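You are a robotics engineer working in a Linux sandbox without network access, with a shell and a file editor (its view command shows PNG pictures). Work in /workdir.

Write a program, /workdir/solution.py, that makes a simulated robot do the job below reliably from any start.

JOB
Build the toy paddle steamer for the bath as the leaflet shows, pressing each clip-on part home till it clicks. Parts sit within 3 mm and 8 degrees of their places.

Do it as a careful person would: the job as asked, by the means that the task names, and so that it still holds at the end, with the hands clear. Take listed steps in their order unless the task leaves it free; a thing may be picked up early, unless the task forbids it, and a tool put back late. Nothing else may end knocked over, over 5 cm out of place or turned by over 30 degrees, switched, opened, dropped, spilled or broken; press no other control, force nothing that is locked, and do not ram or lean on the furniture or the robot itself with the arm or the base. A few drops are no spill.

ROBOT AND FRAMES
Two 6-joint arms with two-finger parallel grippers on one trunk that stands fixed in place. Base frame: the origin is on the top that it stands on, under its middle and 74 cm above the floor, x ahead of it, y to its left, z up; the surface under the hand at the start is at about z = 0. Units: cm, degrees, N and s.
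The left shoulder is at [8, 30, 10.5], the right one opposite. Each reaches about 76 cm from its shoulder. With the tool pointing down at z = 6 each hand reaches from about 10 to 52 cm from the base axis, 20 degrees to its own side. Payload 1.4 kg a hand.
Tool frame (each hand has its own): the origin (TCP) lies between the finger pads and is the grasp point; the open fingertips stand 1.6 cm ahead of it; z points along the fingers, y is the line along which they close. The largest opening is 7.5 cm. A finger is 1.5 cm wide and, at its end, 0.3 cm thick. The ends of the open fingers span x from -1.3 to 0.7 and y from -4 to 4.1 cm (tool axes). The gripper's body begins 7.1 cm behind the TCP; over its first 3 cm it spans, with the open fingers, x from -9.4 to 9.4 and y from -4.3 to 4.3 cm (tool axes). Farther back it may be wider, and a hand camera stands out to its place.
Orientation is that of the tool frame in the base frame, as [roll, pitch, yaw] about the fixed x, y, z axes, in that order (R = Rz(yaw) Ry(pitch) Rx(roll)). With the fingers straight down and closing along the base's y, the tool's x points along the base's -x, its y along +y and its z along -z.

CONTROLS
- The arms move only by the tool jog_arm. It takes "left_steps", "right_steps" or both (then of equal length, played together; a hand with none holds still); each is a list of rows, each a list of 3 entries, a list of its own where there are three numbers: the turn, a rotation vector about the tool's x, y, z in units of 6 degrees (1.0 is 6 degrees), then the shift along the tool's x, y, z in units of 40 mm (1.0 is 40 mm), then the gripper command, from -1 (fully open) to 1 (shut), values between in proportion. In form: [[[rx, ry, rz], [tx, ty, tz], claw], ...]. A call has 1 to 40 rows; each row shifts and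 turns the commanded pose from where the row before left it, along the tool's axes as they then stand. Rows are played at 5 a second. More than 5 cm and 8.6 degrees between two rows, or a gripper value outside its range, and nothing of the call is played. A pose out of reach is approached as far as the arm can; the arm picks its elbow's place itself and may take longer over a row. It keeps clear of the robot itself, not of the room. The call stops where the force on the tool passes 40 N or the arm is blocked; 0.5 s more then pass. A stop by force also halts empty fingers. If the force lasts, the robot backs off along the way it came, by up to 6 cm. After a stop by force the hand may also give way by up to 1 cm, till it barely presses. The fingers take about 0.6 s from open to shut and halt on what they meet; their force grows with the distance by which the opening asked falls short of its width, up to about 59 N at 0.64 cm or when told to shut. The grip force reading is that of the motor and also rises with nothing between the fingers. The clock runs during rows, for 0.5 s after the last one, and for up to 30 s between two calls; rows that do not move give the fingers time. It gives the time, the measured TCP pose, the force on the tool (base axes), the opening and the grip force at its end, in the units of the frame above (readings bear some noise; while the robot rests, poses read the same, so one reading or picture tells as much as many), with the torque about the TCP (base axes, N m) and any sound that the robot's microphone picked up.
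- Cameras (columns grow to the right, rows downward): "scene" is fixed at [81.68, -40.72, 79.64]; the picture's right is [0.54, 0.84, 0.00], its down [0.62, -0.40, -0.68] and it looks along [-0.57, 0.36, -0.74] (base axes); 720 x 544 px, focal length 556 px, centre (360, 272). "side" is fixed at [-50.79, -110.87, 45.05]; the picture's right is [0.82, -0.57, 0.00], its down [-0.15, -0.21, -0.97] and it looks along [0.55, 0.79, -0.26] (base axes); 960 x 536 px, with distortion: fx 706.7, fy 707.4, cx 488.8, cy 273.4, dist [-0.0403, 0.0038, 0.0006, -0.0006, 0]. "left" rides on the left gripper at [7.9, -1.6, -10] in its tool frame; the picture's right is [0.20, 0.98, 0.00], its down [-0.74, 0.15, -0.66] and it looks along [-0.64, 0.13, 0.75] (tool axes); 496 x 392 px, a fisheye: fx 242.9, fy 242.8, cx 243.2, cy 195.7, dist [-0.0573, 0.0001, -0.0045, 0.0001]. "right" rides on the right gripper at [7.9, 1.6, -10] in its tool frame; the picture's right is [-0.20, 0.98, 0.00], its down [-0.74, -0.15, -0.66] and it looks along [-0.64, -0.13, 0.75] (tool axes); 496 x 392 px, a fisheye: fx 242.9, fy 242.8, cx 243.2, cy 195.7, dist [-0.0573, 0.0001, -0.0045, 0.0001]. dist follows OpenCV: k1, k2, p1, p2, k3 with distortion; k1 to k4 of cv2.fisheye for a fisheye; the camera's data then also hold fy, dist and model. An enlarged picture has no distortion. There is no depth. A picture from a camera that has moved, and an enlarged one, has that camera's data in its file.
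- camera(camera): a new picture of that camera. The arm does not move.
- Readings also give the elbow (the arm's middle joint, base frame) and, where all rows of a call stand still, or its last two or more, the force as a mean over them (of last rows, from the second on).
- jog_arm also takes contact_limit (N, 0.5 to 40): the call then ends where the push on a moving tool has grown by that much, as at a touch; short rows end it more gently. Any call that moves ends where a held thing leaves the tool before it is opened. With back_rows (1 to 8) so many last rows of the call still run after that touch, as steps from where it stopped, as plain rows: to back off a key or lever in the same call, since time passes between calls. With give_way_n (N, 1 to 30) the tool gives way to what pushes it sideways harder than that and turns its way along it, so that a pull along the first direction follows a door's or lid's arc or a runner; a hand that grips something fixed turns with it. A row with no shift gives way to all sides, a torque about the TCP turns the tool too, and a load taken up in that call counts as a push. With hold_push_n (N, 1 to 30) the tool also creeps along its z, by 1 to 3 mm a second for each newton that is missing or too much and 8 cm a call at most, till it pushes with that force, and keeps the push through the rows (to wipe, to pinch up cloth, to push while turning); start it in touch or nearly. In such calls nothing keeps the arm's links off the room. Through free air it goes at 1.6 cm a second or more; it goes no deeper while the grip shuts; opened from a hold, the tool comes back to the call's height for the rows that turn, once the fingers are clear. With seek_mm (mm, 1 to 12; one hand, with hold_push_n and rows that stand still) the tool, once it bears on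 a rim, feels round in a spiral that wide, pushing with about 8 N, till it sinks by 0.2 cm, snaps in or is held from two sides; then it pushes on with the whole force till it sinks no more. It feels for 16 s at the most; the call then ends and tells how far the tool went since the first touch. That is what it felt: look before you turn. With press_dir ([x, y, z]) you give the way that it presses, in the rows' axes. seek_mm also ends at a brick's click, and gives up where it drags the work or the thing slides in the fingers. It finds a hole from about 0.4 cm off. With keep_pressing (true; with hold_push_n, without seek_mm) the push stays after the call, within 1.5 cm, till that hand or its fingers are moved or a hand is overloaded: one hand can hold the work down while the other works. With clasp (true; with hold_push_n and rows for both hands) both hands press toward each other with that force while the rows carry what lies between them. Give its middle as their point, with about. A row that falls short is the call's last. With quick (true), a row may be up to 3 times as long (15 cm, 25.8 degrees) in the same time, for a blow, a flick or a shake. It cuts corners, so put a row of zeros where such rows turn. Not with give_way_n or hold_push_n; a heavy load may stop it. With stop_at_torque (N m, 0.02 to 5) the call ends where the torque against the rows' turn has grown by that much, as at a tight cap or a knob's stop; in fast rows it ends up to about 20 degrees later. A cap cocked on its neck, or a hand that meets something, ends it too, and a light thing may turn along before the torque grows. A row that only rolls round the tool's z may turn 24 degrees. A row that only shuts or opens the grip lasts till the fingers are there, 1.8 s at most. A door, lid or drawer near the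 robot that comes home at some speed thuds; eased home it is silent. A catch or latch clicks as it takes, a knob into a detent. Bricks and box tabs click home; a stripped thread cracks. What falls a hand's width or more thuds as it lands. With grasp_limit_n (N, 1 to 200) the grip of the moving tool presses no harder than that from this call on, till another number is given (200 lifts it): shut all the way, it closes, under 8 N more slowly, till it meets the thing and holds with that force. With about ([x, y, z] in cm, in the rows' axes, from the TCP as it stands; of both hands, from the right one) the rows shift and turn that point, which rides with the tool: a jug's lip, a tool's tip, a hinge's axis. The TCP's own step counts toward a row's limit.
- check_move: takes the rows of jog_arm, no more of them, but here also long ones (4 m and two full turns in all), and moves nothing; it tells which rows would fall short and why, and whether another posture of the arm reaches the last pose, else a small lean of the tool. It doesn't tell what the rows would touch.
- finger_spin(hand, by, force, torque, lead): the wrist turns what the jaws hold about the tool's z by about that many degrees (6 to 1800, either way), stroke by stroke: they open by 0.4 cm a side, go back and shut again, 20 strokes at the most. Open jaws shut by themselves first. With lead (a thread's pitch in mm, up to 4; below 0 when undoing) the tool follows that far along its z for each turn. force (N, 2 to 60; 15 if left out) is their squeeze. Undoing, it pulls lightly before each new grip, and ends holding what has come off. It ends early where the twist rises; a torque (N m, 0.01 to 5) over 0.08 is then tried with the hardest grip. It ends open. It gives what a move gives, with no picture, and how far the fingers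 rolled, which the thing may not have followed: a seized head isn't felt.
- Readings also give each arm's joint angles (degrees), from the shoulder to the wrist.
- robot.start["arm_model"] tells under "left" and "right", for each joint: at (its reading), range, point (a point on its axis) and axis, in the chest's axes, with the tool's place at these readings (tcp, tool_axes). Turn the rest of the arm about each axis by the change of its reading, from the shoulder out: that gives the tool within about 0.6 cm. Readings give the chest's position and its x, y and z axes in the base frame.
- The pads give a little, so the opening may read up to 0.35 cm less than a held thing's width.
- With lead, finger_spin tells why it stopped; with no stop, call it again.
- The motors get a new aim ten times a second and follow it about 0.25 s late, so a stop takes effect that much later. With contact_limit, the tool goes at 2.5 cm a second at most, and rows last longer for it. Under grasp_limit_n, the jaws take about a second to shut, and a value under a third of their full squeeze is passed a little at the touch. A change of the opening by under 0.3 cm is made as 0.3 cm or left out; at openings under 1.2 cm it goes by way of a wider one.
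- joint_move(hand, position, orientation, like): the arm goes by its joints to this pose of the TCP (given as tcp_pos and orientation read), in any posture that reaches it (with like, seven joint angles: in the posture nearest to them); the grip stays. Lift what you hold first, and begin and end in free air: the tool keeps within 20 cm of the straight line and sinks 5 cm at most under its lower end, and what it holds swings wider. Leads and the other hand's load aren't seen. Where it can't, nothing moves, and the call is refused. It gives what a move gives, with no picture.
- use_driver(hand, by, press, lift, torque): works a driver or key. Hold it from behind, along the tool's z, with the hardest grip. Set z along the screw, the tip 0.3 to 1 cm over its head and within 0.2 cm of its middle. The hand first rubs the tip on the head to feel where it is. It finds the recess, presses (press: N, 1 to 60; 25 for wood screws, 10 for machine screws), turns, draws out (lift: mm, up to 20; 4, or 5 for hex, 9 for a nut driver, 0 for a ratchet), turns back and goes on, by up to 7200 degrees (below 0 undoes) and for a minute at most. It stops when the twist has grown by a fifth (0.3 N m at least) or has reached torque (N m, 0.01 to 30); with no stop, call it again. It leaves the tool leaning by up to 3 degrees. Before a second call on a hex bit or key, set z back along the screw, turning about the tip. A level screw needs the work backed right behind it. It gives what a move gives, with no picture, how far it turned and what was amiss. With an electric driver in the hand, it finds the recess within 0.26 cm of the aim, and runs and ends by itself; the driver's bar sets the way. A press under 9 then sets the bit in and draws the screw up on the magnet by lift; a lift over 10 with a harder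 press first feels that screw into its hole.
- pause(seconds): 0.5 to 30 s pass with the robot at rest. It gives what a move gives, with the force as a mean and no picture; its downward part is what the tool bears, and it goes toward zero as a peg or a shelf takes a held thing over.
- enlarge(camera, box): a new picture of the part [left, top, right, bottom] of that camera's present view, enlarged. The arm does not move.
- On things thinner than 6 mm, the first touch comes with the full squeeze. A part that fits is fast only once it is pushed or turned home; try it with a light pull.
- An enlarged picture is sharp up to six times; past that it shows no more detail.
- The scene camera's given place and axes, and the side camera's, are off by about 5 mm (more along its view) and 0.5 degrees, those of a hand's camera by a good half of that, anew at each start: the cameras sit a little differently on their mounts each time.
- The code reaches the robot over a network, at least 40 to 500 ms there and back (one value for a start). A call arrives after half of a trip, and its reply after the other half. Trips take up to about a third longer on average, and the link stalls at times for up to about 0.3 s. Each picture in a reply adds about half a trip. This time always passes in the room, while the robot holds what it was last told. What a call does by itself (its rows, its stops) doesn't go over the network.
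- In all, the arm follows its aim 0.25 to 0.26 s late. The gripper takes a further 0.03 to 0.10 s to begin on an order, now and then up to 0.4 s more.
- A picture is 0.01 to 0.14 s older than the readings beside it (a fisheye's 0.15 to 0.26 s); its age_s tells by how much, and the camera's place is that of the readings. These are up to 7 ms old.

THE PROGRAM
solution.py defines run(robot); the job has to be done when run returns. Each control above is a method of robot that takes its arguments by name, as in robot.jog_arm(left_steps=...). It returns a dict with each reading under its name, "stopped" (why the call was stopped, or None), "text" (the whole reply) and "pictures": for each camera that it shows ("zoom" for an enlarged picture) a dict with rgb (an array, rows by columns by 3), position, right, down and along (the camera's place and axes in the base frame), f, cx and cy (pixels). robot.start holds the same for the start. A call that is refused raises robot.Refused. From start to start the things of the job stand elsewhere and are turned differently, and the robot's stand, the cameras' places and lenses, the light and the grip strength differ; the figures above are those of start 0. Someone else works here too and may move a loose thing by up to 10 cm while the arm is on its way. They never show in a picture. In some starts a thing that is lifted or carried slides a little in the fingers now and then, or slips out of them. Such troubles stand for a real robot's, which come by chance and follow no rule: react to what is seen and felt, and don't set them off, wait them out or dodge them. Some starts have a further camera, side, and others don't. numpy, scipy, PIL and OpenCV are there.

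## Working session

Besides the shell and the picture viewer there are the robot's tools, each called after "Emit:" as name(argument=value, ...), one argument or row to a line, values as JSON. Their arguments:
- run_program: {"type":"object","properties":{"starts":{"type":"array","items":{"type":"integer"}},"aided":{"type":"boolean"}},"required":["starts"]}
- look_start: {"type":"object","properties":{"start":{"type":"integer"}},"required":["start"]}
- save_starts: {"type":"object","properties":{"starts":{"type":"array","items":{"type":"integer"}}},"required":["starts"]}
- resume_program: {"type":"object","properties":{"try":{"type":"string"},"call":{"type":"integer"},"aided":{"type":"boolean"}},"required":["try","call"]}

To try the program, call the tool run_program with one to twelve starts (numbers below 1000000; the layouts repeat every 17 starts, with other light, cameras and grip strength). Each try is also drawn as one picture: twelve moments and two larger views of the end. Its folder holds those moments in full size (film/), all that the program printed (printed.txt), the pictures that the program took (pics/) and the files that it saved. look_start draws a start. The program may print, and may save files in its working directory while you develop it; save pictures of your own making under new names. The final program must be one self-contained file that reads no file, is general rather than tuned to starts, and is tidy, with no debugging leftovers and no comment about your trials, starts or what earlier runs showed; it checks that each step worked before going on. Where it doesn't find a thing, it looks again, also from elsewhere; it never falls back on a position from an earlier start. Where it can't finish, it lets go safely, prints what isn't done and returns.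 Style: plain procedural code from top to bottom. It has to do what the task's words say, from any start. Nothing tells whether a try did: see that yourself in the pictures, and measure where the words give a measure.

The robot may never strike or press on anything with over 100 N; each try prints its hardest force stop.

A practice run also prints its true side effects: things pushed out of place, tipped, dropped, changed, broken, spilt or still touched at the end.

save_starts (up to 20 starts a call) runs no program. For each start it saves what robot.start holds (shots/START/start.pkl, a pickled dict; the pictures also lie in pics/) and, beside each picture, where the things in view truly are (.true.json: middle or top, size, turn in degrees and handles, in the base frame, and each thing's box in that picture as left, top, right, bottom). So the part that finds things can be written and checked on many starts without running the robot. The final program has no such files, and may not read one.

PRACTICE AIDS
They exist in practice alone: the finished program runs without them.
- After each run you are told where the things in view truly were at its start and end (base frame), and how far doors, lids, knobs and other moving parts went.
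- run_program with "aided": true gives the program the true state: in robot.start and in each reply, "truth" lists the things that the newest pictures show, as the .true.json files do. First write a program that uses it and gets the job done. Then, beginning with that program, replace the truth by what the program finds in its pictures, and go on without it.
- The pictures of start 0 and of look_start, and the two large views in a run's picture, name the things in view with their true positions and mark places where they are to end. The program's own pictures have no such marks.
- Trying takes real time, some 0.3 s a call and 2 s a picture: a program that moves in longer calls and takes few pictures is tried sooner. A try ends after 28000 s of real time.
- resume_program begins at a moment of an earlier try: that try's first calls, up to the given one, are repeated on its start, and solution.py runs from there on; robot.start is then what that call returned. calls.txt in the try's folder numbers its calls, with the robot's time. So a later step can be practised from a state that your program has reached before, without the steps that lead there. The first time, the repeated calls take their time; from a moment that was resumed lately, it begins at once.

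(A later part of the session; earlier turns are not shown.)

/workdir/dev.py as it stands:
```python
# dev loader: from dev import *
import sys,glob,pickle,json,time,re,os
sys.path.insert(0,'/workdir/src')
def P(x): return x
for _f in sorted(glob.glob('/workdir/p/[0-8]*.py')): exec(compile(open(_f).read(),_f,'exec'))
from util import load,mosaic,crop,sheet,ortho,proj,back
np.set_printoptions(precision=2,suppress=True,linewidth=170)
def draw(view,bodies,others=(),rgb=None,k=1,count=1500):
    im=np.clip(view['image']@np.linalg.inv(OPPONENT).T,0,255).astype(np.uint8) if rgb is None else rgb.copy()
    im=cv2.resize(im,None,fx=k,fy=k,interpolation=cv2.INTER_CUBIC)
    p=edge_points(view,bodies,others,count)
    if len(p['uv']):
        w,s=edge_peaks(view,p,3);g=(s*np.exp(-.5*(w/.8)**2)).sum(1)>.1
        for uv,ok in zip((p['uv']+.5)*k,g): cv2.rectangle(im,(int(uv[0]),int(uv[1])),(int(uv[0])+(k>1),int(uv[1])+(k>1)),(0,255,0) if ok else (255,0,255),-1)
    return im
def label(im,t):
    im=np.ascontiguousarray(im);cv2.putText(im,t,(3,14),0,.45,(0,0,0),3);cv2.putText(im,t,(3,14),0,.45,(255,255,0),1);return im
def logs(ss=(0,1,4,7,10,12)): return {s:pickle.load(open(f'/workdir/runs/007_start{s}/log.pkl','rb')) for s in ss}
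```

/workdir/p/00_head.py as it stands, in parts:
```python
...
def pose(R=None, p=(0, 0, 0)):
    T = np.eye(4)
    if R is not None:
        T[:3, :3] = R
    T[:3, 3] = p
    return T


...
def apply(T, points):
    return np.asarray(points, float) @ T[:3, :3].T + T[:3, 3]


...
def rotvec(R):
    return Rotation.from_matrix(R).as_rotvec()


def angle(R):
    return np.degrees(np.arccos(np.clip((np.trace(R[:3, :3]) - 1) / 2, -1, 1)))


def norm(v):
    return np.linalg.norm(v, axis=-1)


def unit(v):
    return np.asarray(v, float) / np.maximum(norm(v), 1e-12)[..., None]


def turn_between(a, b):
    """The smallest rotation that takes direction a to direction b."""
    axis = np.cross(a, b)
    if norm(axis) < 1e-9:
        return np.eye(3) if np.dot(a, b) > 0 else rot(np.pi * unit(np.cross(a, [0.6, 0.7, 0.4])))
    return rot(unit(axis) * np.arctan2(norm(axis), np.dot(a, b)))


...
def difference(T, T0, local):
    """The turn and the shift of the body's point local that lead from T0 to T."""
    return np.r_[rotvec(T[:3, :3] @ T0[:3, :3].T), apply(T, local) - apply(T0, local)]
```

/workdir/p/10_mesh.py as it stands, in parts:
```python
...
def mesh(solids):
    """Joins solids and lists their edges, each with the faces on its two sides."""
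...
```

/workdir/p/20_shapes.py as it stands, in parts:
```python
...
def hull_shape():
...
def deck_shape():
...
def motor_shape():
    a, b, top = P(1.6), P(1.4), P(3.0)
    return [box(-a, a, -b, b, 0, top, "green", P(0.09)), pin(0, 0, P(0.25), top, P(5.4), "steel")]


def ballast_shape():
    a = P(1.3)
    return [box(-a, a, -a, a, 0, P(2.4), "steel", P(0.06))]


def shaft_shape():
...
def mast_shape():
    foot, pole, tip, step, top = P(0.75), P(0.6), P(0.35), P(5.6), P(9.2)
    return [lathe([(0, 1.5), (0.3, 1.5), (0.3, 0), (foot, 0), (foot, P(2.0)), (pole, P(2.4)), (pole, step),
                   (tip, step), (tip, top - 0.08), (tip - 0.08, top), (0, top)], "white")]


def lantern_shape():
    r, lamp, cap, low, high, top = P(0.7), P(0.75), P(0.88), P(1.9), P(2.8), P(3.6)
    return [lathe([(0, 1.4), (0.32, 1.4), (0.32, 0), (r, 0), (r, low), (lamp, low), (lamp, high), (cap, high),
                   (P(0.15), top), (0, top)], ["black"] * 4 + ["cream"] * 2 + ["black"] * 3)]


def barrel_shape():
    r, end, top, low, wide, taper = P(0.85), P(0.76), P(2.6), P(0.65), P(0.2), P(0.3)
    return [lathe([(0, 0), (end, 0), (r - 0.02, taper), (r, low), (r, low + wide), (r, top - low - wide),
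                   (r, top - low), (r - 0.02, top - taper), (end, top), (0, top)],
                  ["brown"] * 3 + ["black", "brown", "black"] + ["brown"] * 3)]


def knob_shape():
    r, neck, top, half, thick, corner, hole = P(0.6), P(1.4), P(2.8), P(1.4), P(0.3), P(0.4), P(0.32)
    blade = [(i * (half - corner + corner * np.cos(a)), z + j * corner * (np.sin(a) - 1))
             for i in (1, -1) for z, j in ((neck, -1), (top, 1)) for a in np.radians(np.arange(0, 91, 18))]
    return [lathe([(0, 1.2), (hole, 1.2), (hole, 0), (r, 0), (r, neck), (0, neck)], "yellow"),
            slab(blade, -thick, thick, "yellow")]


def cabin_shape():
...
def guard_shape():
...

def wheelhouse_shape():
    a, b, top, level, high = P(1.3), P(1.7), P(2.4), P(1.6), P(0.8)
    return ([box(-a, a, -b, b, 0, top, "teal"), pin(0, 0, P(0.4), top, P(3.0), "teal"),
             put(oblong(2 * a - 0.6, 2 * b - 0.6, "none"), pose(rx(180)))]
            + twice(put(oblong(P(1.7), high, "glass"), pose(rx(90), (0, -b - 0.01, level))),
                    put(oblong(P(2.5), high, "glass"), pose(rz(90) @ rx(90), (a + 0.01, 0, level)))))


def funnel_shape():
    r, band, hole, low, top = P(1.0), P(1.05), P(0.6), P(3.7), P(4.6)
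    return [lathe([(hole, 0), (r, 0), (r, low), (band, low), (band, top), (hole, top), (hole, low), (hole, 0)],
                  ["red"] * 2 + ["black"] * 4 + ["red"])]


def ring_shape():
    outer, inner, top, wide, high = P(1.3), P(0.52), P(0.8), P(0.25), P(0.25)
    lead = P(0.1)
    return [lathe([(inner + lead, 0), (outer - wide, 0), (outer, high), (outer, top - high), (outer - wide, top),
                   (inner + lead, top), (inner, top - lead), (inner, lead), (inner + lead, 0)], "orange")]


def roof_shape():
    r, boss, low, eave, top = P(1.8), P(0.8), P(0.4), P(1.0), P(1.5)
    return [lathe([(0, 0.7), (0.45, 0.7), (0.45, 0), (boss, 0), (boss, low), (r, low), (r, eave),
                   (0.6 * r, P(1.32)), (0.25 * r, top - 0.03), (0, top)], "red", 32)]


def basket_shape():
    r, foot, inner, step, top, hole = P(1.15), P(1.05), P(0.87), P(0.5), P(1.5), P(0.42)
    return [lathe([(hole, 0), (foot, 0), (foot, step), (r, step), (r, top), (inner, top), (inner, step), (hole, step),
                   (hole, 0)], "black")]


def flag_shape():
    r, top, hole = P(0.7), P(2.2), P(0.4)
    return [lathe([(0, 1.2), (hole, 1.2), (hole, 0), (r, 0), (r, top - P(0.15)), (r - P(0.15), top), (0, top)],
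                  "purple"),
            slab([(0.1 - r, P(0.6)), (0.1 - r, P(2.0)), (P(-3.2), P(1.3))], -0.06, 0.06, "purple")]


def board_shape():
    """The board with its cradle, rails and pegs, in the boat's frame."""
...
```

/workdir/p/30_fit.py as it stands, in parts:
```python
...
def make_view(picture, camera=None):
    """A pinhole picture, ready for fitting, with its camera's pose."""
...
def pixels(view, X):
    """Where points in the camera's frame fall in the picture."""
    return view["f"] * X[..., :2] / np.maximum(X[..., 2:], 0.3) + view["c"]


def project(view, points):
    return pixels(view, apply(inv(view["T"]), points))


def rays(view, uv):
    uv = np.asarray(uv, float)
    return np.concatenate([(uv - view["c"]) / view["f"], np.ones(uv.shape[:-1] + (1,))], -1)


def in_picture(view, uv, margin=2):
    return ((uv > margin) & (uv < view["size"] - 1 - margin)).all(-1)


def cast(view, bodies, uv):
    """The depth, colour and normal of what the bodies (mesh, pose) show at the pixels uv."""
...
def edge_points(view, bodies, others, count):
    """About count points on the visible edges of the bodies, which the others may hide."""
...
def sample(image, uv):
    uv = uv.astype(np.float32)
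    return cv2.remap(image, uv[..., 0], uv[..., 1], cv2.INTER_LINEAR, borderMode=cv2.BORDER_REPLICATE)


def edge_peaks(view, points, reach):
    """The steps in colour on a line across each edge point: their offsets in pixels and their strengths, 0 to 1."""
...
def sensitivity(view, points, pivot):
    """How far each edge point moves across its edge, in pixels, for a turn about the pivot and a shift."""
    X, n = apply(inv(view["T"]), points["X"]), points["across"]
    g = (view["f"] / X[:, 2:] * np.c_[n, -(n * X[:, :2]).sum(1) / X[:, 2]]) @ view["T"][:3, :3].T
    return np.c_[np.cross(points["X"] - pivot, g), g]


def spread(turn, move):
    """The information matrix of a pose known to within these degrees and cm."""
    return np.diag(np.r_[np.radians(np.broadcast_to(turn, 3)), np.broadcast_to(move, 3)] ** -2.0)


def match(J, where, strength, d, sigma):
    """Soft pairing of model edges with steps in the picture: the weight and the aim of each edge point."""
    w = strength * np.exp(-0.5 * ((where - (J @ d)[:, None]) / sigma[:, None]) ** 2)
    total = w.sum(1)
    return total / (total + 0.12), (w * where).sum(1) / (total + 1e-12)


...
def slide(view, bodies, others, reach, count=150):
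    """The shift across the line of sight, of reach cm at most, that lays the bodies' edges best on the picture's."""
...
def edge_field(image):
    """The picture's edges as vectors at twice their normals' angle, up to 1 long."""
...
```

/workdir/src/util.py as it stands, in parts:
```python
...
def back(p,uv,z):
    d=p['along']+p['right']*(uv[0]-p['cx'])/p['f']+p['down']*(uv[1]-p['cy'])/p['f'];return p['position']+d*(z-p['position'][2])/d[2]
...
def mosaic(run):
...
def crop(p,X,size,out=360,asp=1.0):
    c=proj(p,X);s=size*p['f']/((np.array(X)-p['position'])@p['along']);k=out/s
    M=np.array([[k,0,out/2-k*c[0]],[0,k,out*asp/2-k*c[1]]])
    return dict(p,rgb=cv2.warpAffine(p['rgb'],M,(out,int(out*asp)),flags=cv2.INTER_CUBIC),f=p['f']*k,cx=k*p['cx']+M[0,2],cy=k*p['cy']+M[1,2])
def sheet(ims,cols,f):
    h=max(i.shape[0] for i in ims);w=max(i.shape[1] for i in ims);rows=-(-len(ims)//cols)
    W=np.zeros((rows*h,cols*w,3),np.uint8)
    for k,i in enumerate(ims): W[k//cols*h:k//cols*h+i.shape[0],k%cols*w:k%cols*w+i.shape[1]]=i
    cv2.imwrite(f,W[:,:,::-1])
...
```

View /workdir/v/a.jpg

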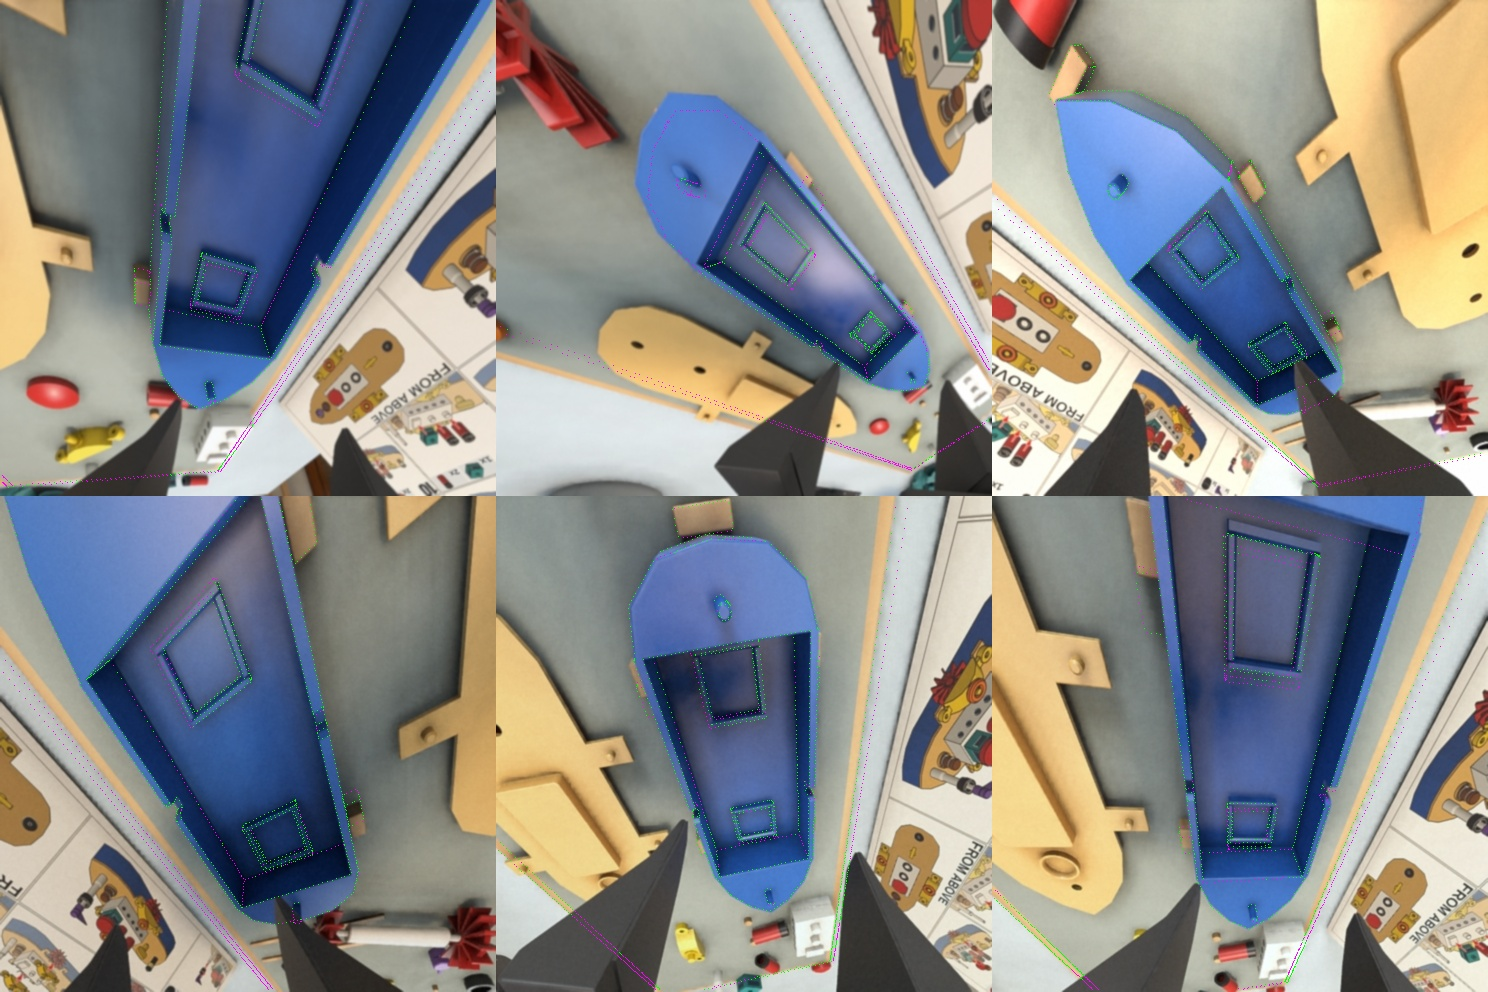

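```bash
cd /workdir; cat > shapefit.py <<'E'
from dev import *
import dev
SRC='/workdir/p/20_shapes.py';I=np.eye(4)
PAT=r'P\((-?[\d.]+)\)'
def span(src,fn):
    a=src.index('def '+fn+'(');b=src.index('\n\n\n',a);return a,b
def shapefit(fns,obs,call=None,fixed=(),iters=8,reach=(.3,.2,.15,.1,.07,.05,.05,.05),write=True,psig=.15,count=500,src_file=SRC,minsup=.45,quiet=False):
    """obs: list of dict(views,T,others,prior)"""
    src=open(src_file).read();texts=[src[slice(*span(src,f))] for f in fns];vals=[];ctx=[]
    def sub(m): vals.append(float(m.group(1)));return f'PV[{len(vals)-1}]'
    code=re.sub(PAT,sub,'\n\n'.join(texts));p0=np.array(vals);p=p0.copy();ns=dict(vars(dev));exec(code,ns)
    def solids(p): ns['PV']=[float(x) for x in p];return eval(call or fns[-1]+'()',ns)
    Wp=np.full(len(p),psig**-2.)
    for i in fixed: Wp[i]=1e10
    for it in range(iters):
        m=mesh(solids(p));dV=np.stack([(np.vstack([s[0] for s in solids(p+1e-4*e)])-m['V'])/1e-4 for e in np.eye(len(p))],-1)
        data=[]
        for o in obs:
            r=fit(o['views'],[(m,I)],o['T'],o.get('prior',spread(10,2)),reach[min(it,len(reach)-1)],o.get('others',()),mean=o.get('mean'),rounds=2,count=count);o['T']=r['T'];o['sup']=r['support']
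            if r['support']<minsup: continue
            rows=[];c=apply(o['T'],m['middle'])
            for v in o['views']:
                pt=edge_points(v,[(m,o['T'])],o.get('others',()),count)
                if len(pt['uv'])<8: continue
                px=int(np.clip(reach[min(it,len(reach)-1)]*v['f']/norm(c-v['T'][:3,3]),3,30));J=sensitivity(v,pt,c);e=m['E'][pt['name'][:,1]];t=pt['t'][:,None,None]
                Jp=np.einsum('nc,nck->nk',J[:,3:]@o['T'][:3,:3],dV[e[:,0]]*(1-t)+dV[e[:,1]]*t)
                rows.append((np.c_[J,Jp],*edge_peaks(v,pt,px),np.full(len(J),px)))
            if rows: data.append([np.concatenate(x) for x in zip(*rows)]+[np.zeros(6),o.get('prior',spread(10,2)),difference(o['T'],o.get('mean',o['T']),m['middle'])])
        dp=np.zeros(len(p))
        for share in(.6,.45,.33,.25,.2):
            H=np.diag(Wp);g=-Wp*(p-p0);keep=[]
            for J,wh,st,px,d,pr,off in data:
                sg=np.maximum(share*px,.7);w,aim=match(J,wh,st,np.r_[d,dp],sg);JW=J.T*(w/sg**2);A=JW@J;b=JW@aim;Ai=np.linalg.inv(A[:6,:6]+pr);b[:6]-=pr@off
                H=H+A[6:,6:]-A[6:,:6]@Ai@A[:6,6:];g=g+b[6:]-A[6:,:6]@Ai@b[:6];keep.append((Ai,b[:6],A[:6,6:]))
            dp=np.linalg.solve(H,g)
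            for dd,(Ai,b,B) in zip(data,keep): dd[4]=Ai@(b-B@dp)
        p=p+dp
    sd=np.sqrt(np.diag(np.linalg.inv(H)))
    print(fns[-1],'n',len(data),'/',len(obs),'support',np.percentile([o['sup'] for o in obs],[10,50,90]))
    if not quiet: print('  '+' '.join(f'[{i}]{a:g}>{b:.3f}'+('?' if s>.02 else '') for i,(a,b,s) in enumerate(zip(p0,p,sd))))
    if write:
        it=iter(p)
        for f in fns:
            a,b=span(src,f);src=src[:a]+re.sub(PAT,lambda m:f'P({round(next(it),3):g})',src[a:b])+src[b:]
        open(src_file,'w').write(src)
    return mesh(solids(p))
HY={0:-7.5,1:-7.5,2:-17.5,3:-2.5,4:-7.5,5:2.5,7:-2.5,10:-17.5,12:2.5}
def boat(s): return pose(rz(-90),(42.4,HY[s],.9))
def robust(v,m,T0,far=2.5,others=(),prior=spread(4,1.5)):
    best=None
    for rs in(1.0,.5,1.6):
        T=T0.copy();T[:3,3]+=slide(v,[(m,T)],others,far);r=fit([v],[(m,I)],T,prior,rs,others,rounds=3);r=fit([v],[(m,I)],r['T'],prior,rs*.7,others,rounds=3)
        if best is None or r['support']>best['support']: best=r
    return best
def scene_view(s,X,size,out=700):
    return make_view(dict((c:=crop(mosaic(f'/workdir/runs/005_start{s}'),X,size,out)),cx=c['cx'],cy=c['cy']))
E
cat > t1.py <<'E'
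from shapefit import *
L=logs();hull=mesh(hull_shape());obs=[]
for s in L:
    for e in [e for e in L[s] if e['tag']=='hull'][::2]:
        v=make_view(e['pic']);r=robust(v,hull,boat(s));obs.append(dict(views=[v],T=r['T']))
for s in(2,3,4,7):
    v=scene_view(s,(42.4,HY[s],3),28,1100);r=robust(v,hull,boat(s));obs+=[dict(views=[v],T=r['T'].copy()) for k in range(4)]
m=shapefit(['socket','hull_shape'],obs,minsup=.6)
m=shapefit(['socket','hull_shape'],obs,minsup=.7)
for o in obs[-16::4]: print(o['T'][:3,3],np.degrees(rotvec(o['T'][:3,:3]@rz(90))),o['sup'])
sheet([draw(o['views'][0],[(m,o['T'])],count=3000)[250:850] for o in(obs[-1],obs[-5])],1,'v/a.jpg')
E
time python3 t1.py
```

```text
hull_shape n 120 / 146 support [0.35 0.79 0.82]
  [0]0.35>0.209 [1]0.15>0.229 [2]0.6>0.719 [3]0.25>0.018 [4]3.6>3.882 [5]0.4>0.382 [6]-9.5>-9.497 [7]5.9>5.863 [8]4.25>4.234 [9]3.85>3.828 [10]-12.41>-12.414 [11]2.2>2.162 [12]-11.24>-11.228 [13]3.7>3.638 [14]4.2>4.214 [15]11.14>11.145 [16]1.9>1.850 [17]8.7>8.714 [18]3.45>3.408 [19]4.2>4.204 [20]-0.64>-0.625 [21]0.33>0.355 [22]0.22>0.188 [23]1.1>1.184 [24]0.28>0.285 [25]1.65>1.572 [26]-10.88>-10.846 [27]9.19>9.198 [28]-6.93>-6.924 [29]1.66>1.726 [30]1.46>1.527 [31]3.4>3.295 [32]1.36>1.429 [33]1.36>1.422
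hull_shape n 119 / 146 support [0.34 0.8  0.84]
  [0]0.209>0.201 [1]0.229>0.228 [2]0.719>0.718 [3]0.018>0.012 [4]3.882>3.883 [5]0.382>0.380 [6]-9.497>-9.500 [7]5.863>5.865 [8]4.234>4.233 [9]3.828>3.828 [10]-12.414>-12.418 [11]2.162>2.156 [12]-11.228>-11.230 [13]3.638>3.637 [14]4.214>4.214 [15]11.145>11.142 [16]1.85>1.852 [17]8.714>8.704 [18]3.408>3.412 [19]4.204>4.199 [20]-0.625>-0.626 [21]0.355>0.354 [22]0.188>0.186 [23]1.184>1.183 [24]0.285>0.286 [25]1.572>1.575 [26]-10.846>-10.847 [27]9.198>9.200 [28]-6.924>-6.925 [29]1.726>1.725 [30]1.527>1.528 [31]3.295>3.297 [32]1.429>1.431 [33]1.422>1.423
[ 43.39 -17.37   2.51] [ 0.11  0.26 -0.1 ] 0.8183887401322261
[40.13 -3.81  1.37] [-0.34  0.44  0.51] 0.7903873856186552
[40.56 -8.96  1.39] [-0.98  0.35 -1.32] 0.4351956915268871
[41.34 -1.76  1.85] [-0.04  0.29  0.07] 0.7711139945153765
real	0m50.039s
user	0m48.912s
sys	0m1.008s
```

View /workdir/v/a.jpg

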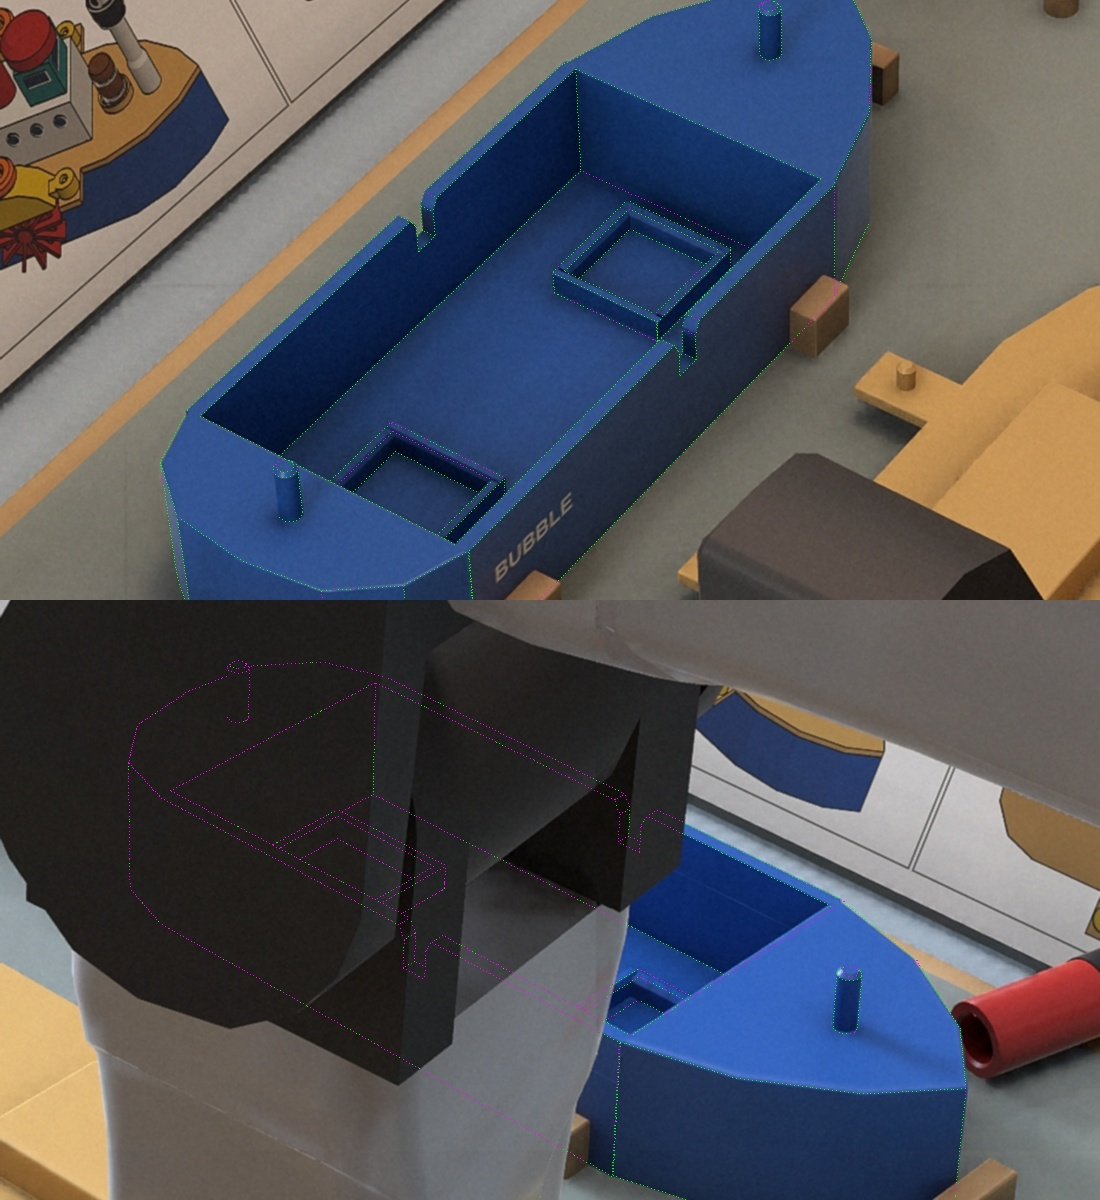

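```bash
cd /workdir; cat > p/25_parts.py <<'E'
SHAPES = {name: mesh(solids) for name, solids in dict(
    hull=hull_shape(), deck=deck_shape(), motor=motor_shape(), ballast=ballast_shape(), shaft=shaft_shape(),
    mast=mast_shape(), lantern=lantern_shape(), barrel=barrel_shape(), knob=knob_shape(), cabin=cabin_shape(),
    guard=guard_shape(), wheelhouse=wheelhouse_shape(), funnel=funnel_shape(), ring=ring_shape(), roof=roof_shape(),
    basket=basket_shape(), flag=flag_shape(), board=board_shape()).items()}
ROUND = ("mast", "lantern", "barrel", "funnel", "ring", "roof", "basket")
HERE = np.eye(4)


E
cat > p/35_search.py <<'E'
# ---------------------------------------------------------------- finding parts in pictures

# hue, its tolerance and the least saturation of each coloured material
HUES = dict(blue=(218, 16, 0.35), green=(132, 24, 0.25), red=(359, 11, 0.4), tan=(39, 11, 0.27), cream=(50, 14, 0.22),
            brown=(20, 10, 0.33), yellow=(48, 9, 0.5), teal=(180, 17, 0.35), orange=(25, 9, 0.55),
            purple=(275, 24, 0.2), wood=(30, 10, 0.27))


def rise(x, middle, width):
    return 0.5 + 0.5 * np.tanh((x - middle) / width)


def likeness(image, colour):
    """How much each pixel looks like the material, 0 to 1."""
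    rgb = np.clip(image @ np.linalg.inv(OPPONENT).T, 0, 255).reshape(-1, image.shape[-2], 3)
    hue, saturation, value = np.moveaxis(cv2.cvtColor(rgb, cv2.COLOR_RGB2HSV).reshape(image.shape), -1, 0)
    saturation = saturation * value / (value + 8)
    if colour in HUES:
        middle, width, least = HUES[colour]
        return rise(-np.abs((hue - middle + 180) % 360 - 180), -width, 0.4 * width) * rise(saturation, least, 0.07)
    if colour in ("black", "glass", "none", "hand"):
        return rise(-value, -75, 25) * rise(-saturation * value, -30, 12)
    return rise(-saturation, -0.3, 0.07) * rise(value, 110 if colour == "white" else 35, 40 if colour == "white" else 15)


def looking(direction):
    """Camera axes with z along the direction."""
    return turn_between([0, 0, 1], unit(direction))


def aimed(view, point, scale, half):
    """The view turned toward a point, at scale pixels per cm there and half pixels to each side."""
    to = point - view["T"][:3, 3]
    T = pose(view["T"][:3, :3] @ looking(to @ view["T"][:3, :3]), view["T"][:3, 3])
    new = dict(T=T, f=scale * norm(to), c=np.array([half, half], float), size=np.array([2 * half + 1] * 2))
    over = int(np.clip(np.ceil(view["f"] / new["f"]), 1, 4))
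    fine = (np.arange((2 * half + 1) * over) + 0.5) / over - 0.5
    uv = pixels(view, rays(new, np.stack(np.meshgrid(fine, fine), -1)) @ (view["T"][:3, :3].T @ T[:3, :3]).T)
    new["image"] = cv2.resize(sample(view["image"], uv), tuple(new["size"]), interpolation=cv2.INTER_AREA)
    return new


def body_points(view, bodies, others, count):
    """A grid of pixels on the bodies, with the colour that each should show."""
    corners = np.vstack([project(view, apply(T, shape["V"])) for shape, T in bodies])
    low, high = np.maximum(corners.min(0), 0), np.minimum(corners.max(0), view["size"] - 1)
    if (high <= low).any():
        return np.zeros((0, 2)), np.zeros(0, int)
    step = np.sqrt(np.prod(high - low) / count)
    uv = np.stack(np.meshgrid(*[np.arange(a + 0.43 * step, b, step) for a, b in zip(low, high)]), -1).reshape(-1, 2)
    depth, colour, _ = cast(view, bodies, uv)
    keep = (colour >= 0) & (depth <= cast(view, others, uv)[0])
    return uv[keep], colour[keep]


def beyond(points, distance):
    """Pixels just outside the outline, with the colour just inside it."""
    outline = points["behind"].any(1) & points["border"]
    side = points["behind"][outline, 1].astype(int)
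    uv = points["uv"][outline] + distance * (2 * side[:, None] - 1) * points["across"][outline]
    return uv, points["colour"][outline][np.arange(len(side)), 1 - side]


TEMPLATE_RADIUS = 18
TEMPLATES = {}


def templates(kind):
    """The part's edges and colours as seen from all round: (axes, pixels, edge angles, colours, weights) each."""
    if kind not in TEMPLATES:
        shape, TEMPLATES[kind] = SHAPES[kind], []
        k = np.arange(160) + 0.5
        z, a = 1 - k / 80, k * 2.39996
        directions = np.c_[np.sqrt(1 - z * z) * np.cos(a), np.sqrt(1 - z * z) * np.sin(a), z]
        if kind in ROUND:
            directions = np.array([ry(a)[:, 2] for a in range(5, 180, 10)])
        elif kind == "shaft":
            directions = np.array([rx(a)[:, 2] for a in range(-85, 5, 10)])
        for direction in directions:
            axes, far = looking(direction), 40.0
            view = dict(T=pose(axes, shape["middle"] - far * direction), f=4 * TEMPLATE_RADIUS * far / shape["radius"],
                        c=np.array([200.0, 200.0]), size=np.array([401, 401]))
            edges = edge_points(view, [(shape, HERE)], (), 120)
            groups = [(edges["uv"], np.angle(edges["across"] @ [1, 1j]), np.where(edges["border"], 1, 0.4), 48, 0.6)]
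            for (uv, colour), count, weight in ((body_points(view, [(shape, HERE)], (), 120), 24, 0.3),
                                                (beyond(edges, 10), 16, -0.15)):
                groups.append((uv, colour, np.ones(len(uv)), count, weight))
            chosen = []
            for uv, what, worth, count, weight in groups:
                pick = np.linspace(0, len(uv) - 1, count).astype(int)
                chosen.append(((uv[pick] - 200) / 4 @ [1, 1j], what[pick], weight * worth[pick] / worth[pick].sum()))
            at, what, weight = zip(*chosen)
            TEMPLATES[kind].append((axes, np.concatenate(at), what[0], np.concatenate(what[1:]), np.concatenate(weight)))
    return TEMPLATES[kind]


def guesses(view, kind, point, radius, allowed, number):
    """The poses within radius of the point that match the picture best, coarsely."""
    shape = SHAPES[kind]
    scale = TEMPLATE_RADIUS / shape["radius"]
    reach = int(np.ceil(radius * scale / 2)) * 2
    half = reach + TEMPLATE_RADIUS + 6
    small = aimed(view, point, scale, half)
    gx, gy = edge_field(small["image"])
    maps = [cv2.GaussianBlur(cv2.dilate(np.maximum(gx * np.cos(a) + gy * np.sin(a), 0), np.ones((2, 2))), (0, 0), 0.8)
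            for a in np.arange(12) * np.pi / 6]
    colours = np.unique(shape["C"])
    maps = np.array(maps + [likeness(small["image"], COLOURS[c]) for c in colours], np.float32)
    side = 2 * half + 1
    grid = np.stack(np.meshgrid(*[np.arange(-reach, reach + 1, 2)] * 2), -1).reshape(-1, 2)
    grid = grid[norm(grid) <= reach + 1]
    offsets, found = (grid[:, 1] + half) * side + grid[:, 0] + half, []
    spins = np.arange(0, 360, 12)
    turns = np.array([small["T"][:3, :3] @ rz(a) for a in spins])
    for axes, at, angles, colour, weight in templates(kind):
        R = turns @ axes.T
        use = np.flatnonzero(allowed(R))
        if len(use):
            a = np.radians(spins[use])[:, None]
            xy = at * np.exp(1j * a)
            channel = np.c_[np.round((angles + a) * 12 / np.pi).astype(int) % 12,
                            np.tile(12 + np.searchsorted(colours, colour), (len(use), 1))]
            index = (channel * side + np.round(xy.imag).astype(int)) * side + np.round(xy.real).astype(int)
            score = weight.astype(np.float32) @ maps.ravel()[index[:, :, None] + offsets]
            found += zip(score.max(1), R[use], grid[score.argmax(1)])
    chosen = []
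    for score, R, uv in sorted(found, key=lambda f: -f[0])[:40 * number]:
        middle = apply(small["T"], rays(small, uv + half) * norm(point - small["T"][:3, 3]))
        T = pose(R, middle - R @ shape["middle"])
        if len(chosen) < number and not any(alike(kind, T, other, 0.3 * shape["radius"], 22) for other in chosen):
            chosen.append(T)
    return chosen


def symmetries(kind):
    """The turns about a part's middle that leave its look as it is; round parts may also spin freely."""
    half_turns = [rz(0), rz(180)]
    if kind == "ballast":
        return [rz(a) @ rx(b) for a in range(0, 360, 90) for b in (0, 180)]
    if kind == "shaft":
        return [R @ ry(a) for R in half_turns for a in range(0, 360, 30)]
    if kind in ("ring", "barrel"):
        return [rx(0), rx(180)]
    return half_turns if kind in ("motor", "knob", "guard", "wheelhouse") else half_turns[:1]


SYMMETRIES = {kind: np.array(symmetries(kind), float) for kind in SHAPES}


def nearest_twin(kind, T, other):
    """Of the poses that look like T, the one that is turned most like the other."""
    options = T[:3, :3] @ SYMMETRIES[kind]
    if kind in ROUND:
        R = options[np.argmax(options[:, :, 2] @ other[:3, 2])]
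        R = turn_between(other[:3, 2], R[:, 2]) @ other[:3, :3]
    else:
        R = options[np.argmax((options * other[:3, :3]).sum((1, 2)))]
    return pose(R, apply(T, SHAPES[kind]["middle"]) - R @ SHAPES[kind]["middle"])


def alike(kind, A, B, move, turn):
    middle = SHAPES[kind]["middle"]
    return (norm(apply(A, middle) - apply(B, middle)) < move
            and angle(nearest_twin(kind, A, B)[:3, :3] @ B[:3, :3].T) < turn)


def colour_match(view, shape, T, others):
    """The share of the part's pixels that have its colour, less a little for that colour just outside it."""
    def share(uv, colour):
        inside = in_picture(view, uv, 0)
        if inside.sum() < 4:
            return 0.0
        seen, colour = sample(view["image"], uv[inside][None]), colour[inside]
        return sum(likeness(seen[:, colour == c], COLOURS[c]).sum() for c in np.unique(colour)) / len(colour)

    distance = 0.2 * view["f"] / norm(apply(T, shape["middle"]) - view["T"][:3, 3])
    outside = beyond(edge_points(view, [(shape, T)], others, 60), distance)
    return share(*body_points(view, [(shape, T)], others, 150)), share(*outside)


def search(view, kind, point, radius, allowed, others=(), depth=1.0, number=8):
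    """The best fit of a part within radius of the point, whose distance from the camera is known to within depth."""
    shape, found = SHAPES[kind], []
    sight = looking(point - view["T"][:3, 3])
    prior = spread(25, 1)
    prior[3:, 3:] = sight @ np.diag(np.array([1.0, 1.0, depth]) ** -2.0) @ sight.T
    for T in guesses(view, kind, point, radius, allowed, number):
        result = fit([view], [(shape, HERE)], T, prior, 0.25 * shape["radius"], others, count=100, rounds=2)
        found.append((result["support"], result["T"], T))
    best = []
    for _, T, mean in sorted(found, key=lambda f: -f[0])[:(number + 1) // 2]:
        result = fit([view], [(shape, HERE)], T, prior, 0.12 * shape["radius"], others, mean=mean, count=200)
        inside, outside = colour_match(view, shape, result["T"], others)
        plain = kind in ("ballast", "cabin", "mast")
        result["colour"] = inside
        result["score"] = result["support"] * (0.4 + 0.6 * inside) * (1 if plain else 1 - 0.4 * outside)
        best.append(result)
    return max(best, key=lambda r: r["score"], default=dict(score=0.0, support=0.0, points=0, T=None))


E
cat > t2.py <<'E'
from shapefit import *
NAME={'ballast weight':'ballast','clockwork motor':'motor','paddle shaft':'shaft','boat deck':'deck','life ring':'ring','cargo barrel':'barrel','lookout basket':'basket','winding knob':'knob','boat cabin':'cabin','paddle guard':'guard','boat funnel':'funnel','wheelhouse':'wheelhouse','wheelhouse roof':'roof','boat mast':'mast','mast':'mast','flag':'flag','lantern':'lantern'}
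def tilt_ok(t): return lambda R:np.abs(np.degrees(np.arccos(np.clip(R[:,2,2],-1,1)))-t)<20
if __name__=='__main__':
  L=logs();out={}
  for s in L:
    truth=L[s][0]['truth']
    for e in L[s]:
        if e['tag'] not in NAME: continue
        k=NAME[e['tag']];tr=[o for o in truth if np.allclose(o['centre'],e['X'])]
        v=make_view(e['pic']);t=time.time()
        al=tilt_ok(tr[0]['tilt']) if tr else tilt_ok(0 if k=='mast' else 90)
        if k=='shaft': al=lambda R:np.abs(R[:,2,1])<.3
        X=e['X']
        if k=='lantern':
            m=cv2.blur(likeness(v['image'],'black'),(25,25))*cv2.blur(likeness(v['image'],'cream'),(41,41));m[380:]=0;u=np.unravel_index(m.argmax(),m.shape)[::-1];X=back(e['pic'],u,1.5)
        r=search(v,k,X,2.5,al,depth=1.5)
        out.setdefault(k,[]).append(dict(views=[v],T=r['T'],score=r['score'],s=s,dt=time.time()-t,r=e['r'],hand=e['hand'],truth=tr))
  for k,o in out.items(): print(k,len(o),'t %.2f'%np.median([x['dt'] for x in o]),np.sort([x['score'] for x in o]))
  for o in out.values():
      for x in o: x['views'][0]['image']=x['views'][0]['image'].astype(np.float16)
  pickle.dump(out,open('v/handobs.pkl','wb'))
  ims=[]
  for k,o in out.items():
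    for x in sorted(o,key=lambda x:-x['score'])[:1]:
        v=x['views'][0];v['image']=v['image'].astype(np.float32);m=SHAPES[k];a=aimed(v,apply(x['T'],m['middle']),220/m['radius'],235);ims.append(label(draw(a,[(m,x['T'])],count=500),k))
  sheet(ims,4,'v/a.jpg')
E
time python3 t2.py
```

```text
ring 18 t 0.07 [0.55 0.56 0.57 0.59 0.6  0.6  0.6  0.61 0.61 0.61 0.62 0.62 0.62 0.62 0.63 0.63 0.64 0.65]
shaft 12 t 0.12 [0.35 0.36 0.45 0.47 0.47 0.47 0.47 0.5  0.52 0.54 0.56 0.56]
flag 8 t 0.17 [0.13 0.16 0.21 0.21 0.55 0.56 0.72 0.73]
knob 12 t 0.22 [0.46 0.47 0.56 0.61 0.68 0.75 0.75 0.75 0.75 0.77 0.77 0.78]
motor 12 t 0.10 [0.06 0.09 0.36 0.5  0.52 0.53 0.53 0.54 0.57 0.57 0.57 0.59]
lantern 12 t 0.09 [0.23 0.29 0.3  0.3  0.31 0.31 0.38 0.4  0.46 0.51 0.54 0.62]
ballast 12 t 0.11 [0.47 0.57 0.59 0.61 0.63 0.63 0.64 0.64 0.68 0.69 0.72 0.74]
barrel 12 t 0.05 [0.51 0.54 0.57 0.6  0.65 0.65 0.67 0.69 0.69 0.7  0.73 0.73]
wheelhouse 12 t 0.10 [0.47 0.5  0.56 0.57 0.58 0.6  0.62 0.62 0.63 0.69 0.7  0.74]
roof 12 t 0.06 [0.54 0.56 0.6  0.61 0.61 0.67 0.71 0.72 0.74 0.76 0.76 0.83]
mast 14 t 0.08 [0.19 0.25 0.26 0.27 0.3  0.32 0.33 0.35 0.43 0.53 0.58 0.6  0.7  0.72]
guard 24 t 0.12 [0.28 0.41 0.43 0.45 0.47 0.48 0.5  0.5  0.5  0.51 0.52 0.52 0.52 0.53 0.55 0.56 0.56 0.56 0.58 0.58 0.58 0.61 0.61 0.61]
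funnel 24 t 0.09 [0.58 0.59 0.59 0.59 0.59 0.6  0.61 0.61 0.62 0.63 0.63 0.63 0.64 0.64 0.64 0.64 0.65 0.65 0.65 0.65 0.65 0.67 0.68 0.69]
cabin 12 t 0.11 [0.49 0.49 0.51 0.54 0.55 0.57 0.57 0.57 0.59 0.6  0.61 0.65]
deck 12 t 0.12 [0.43 0.62 0.65 0.66 0.69 0.7  0.71 0.72 0.74 0.74 0.75 0.76]
basket 9 t 0.07 [0.51 0.57 0.59 0.6  0.6  0.61 0.63 0.63 0.66]
real	0m27.059s
user	0m25.617s
sys	0m1.327s
```

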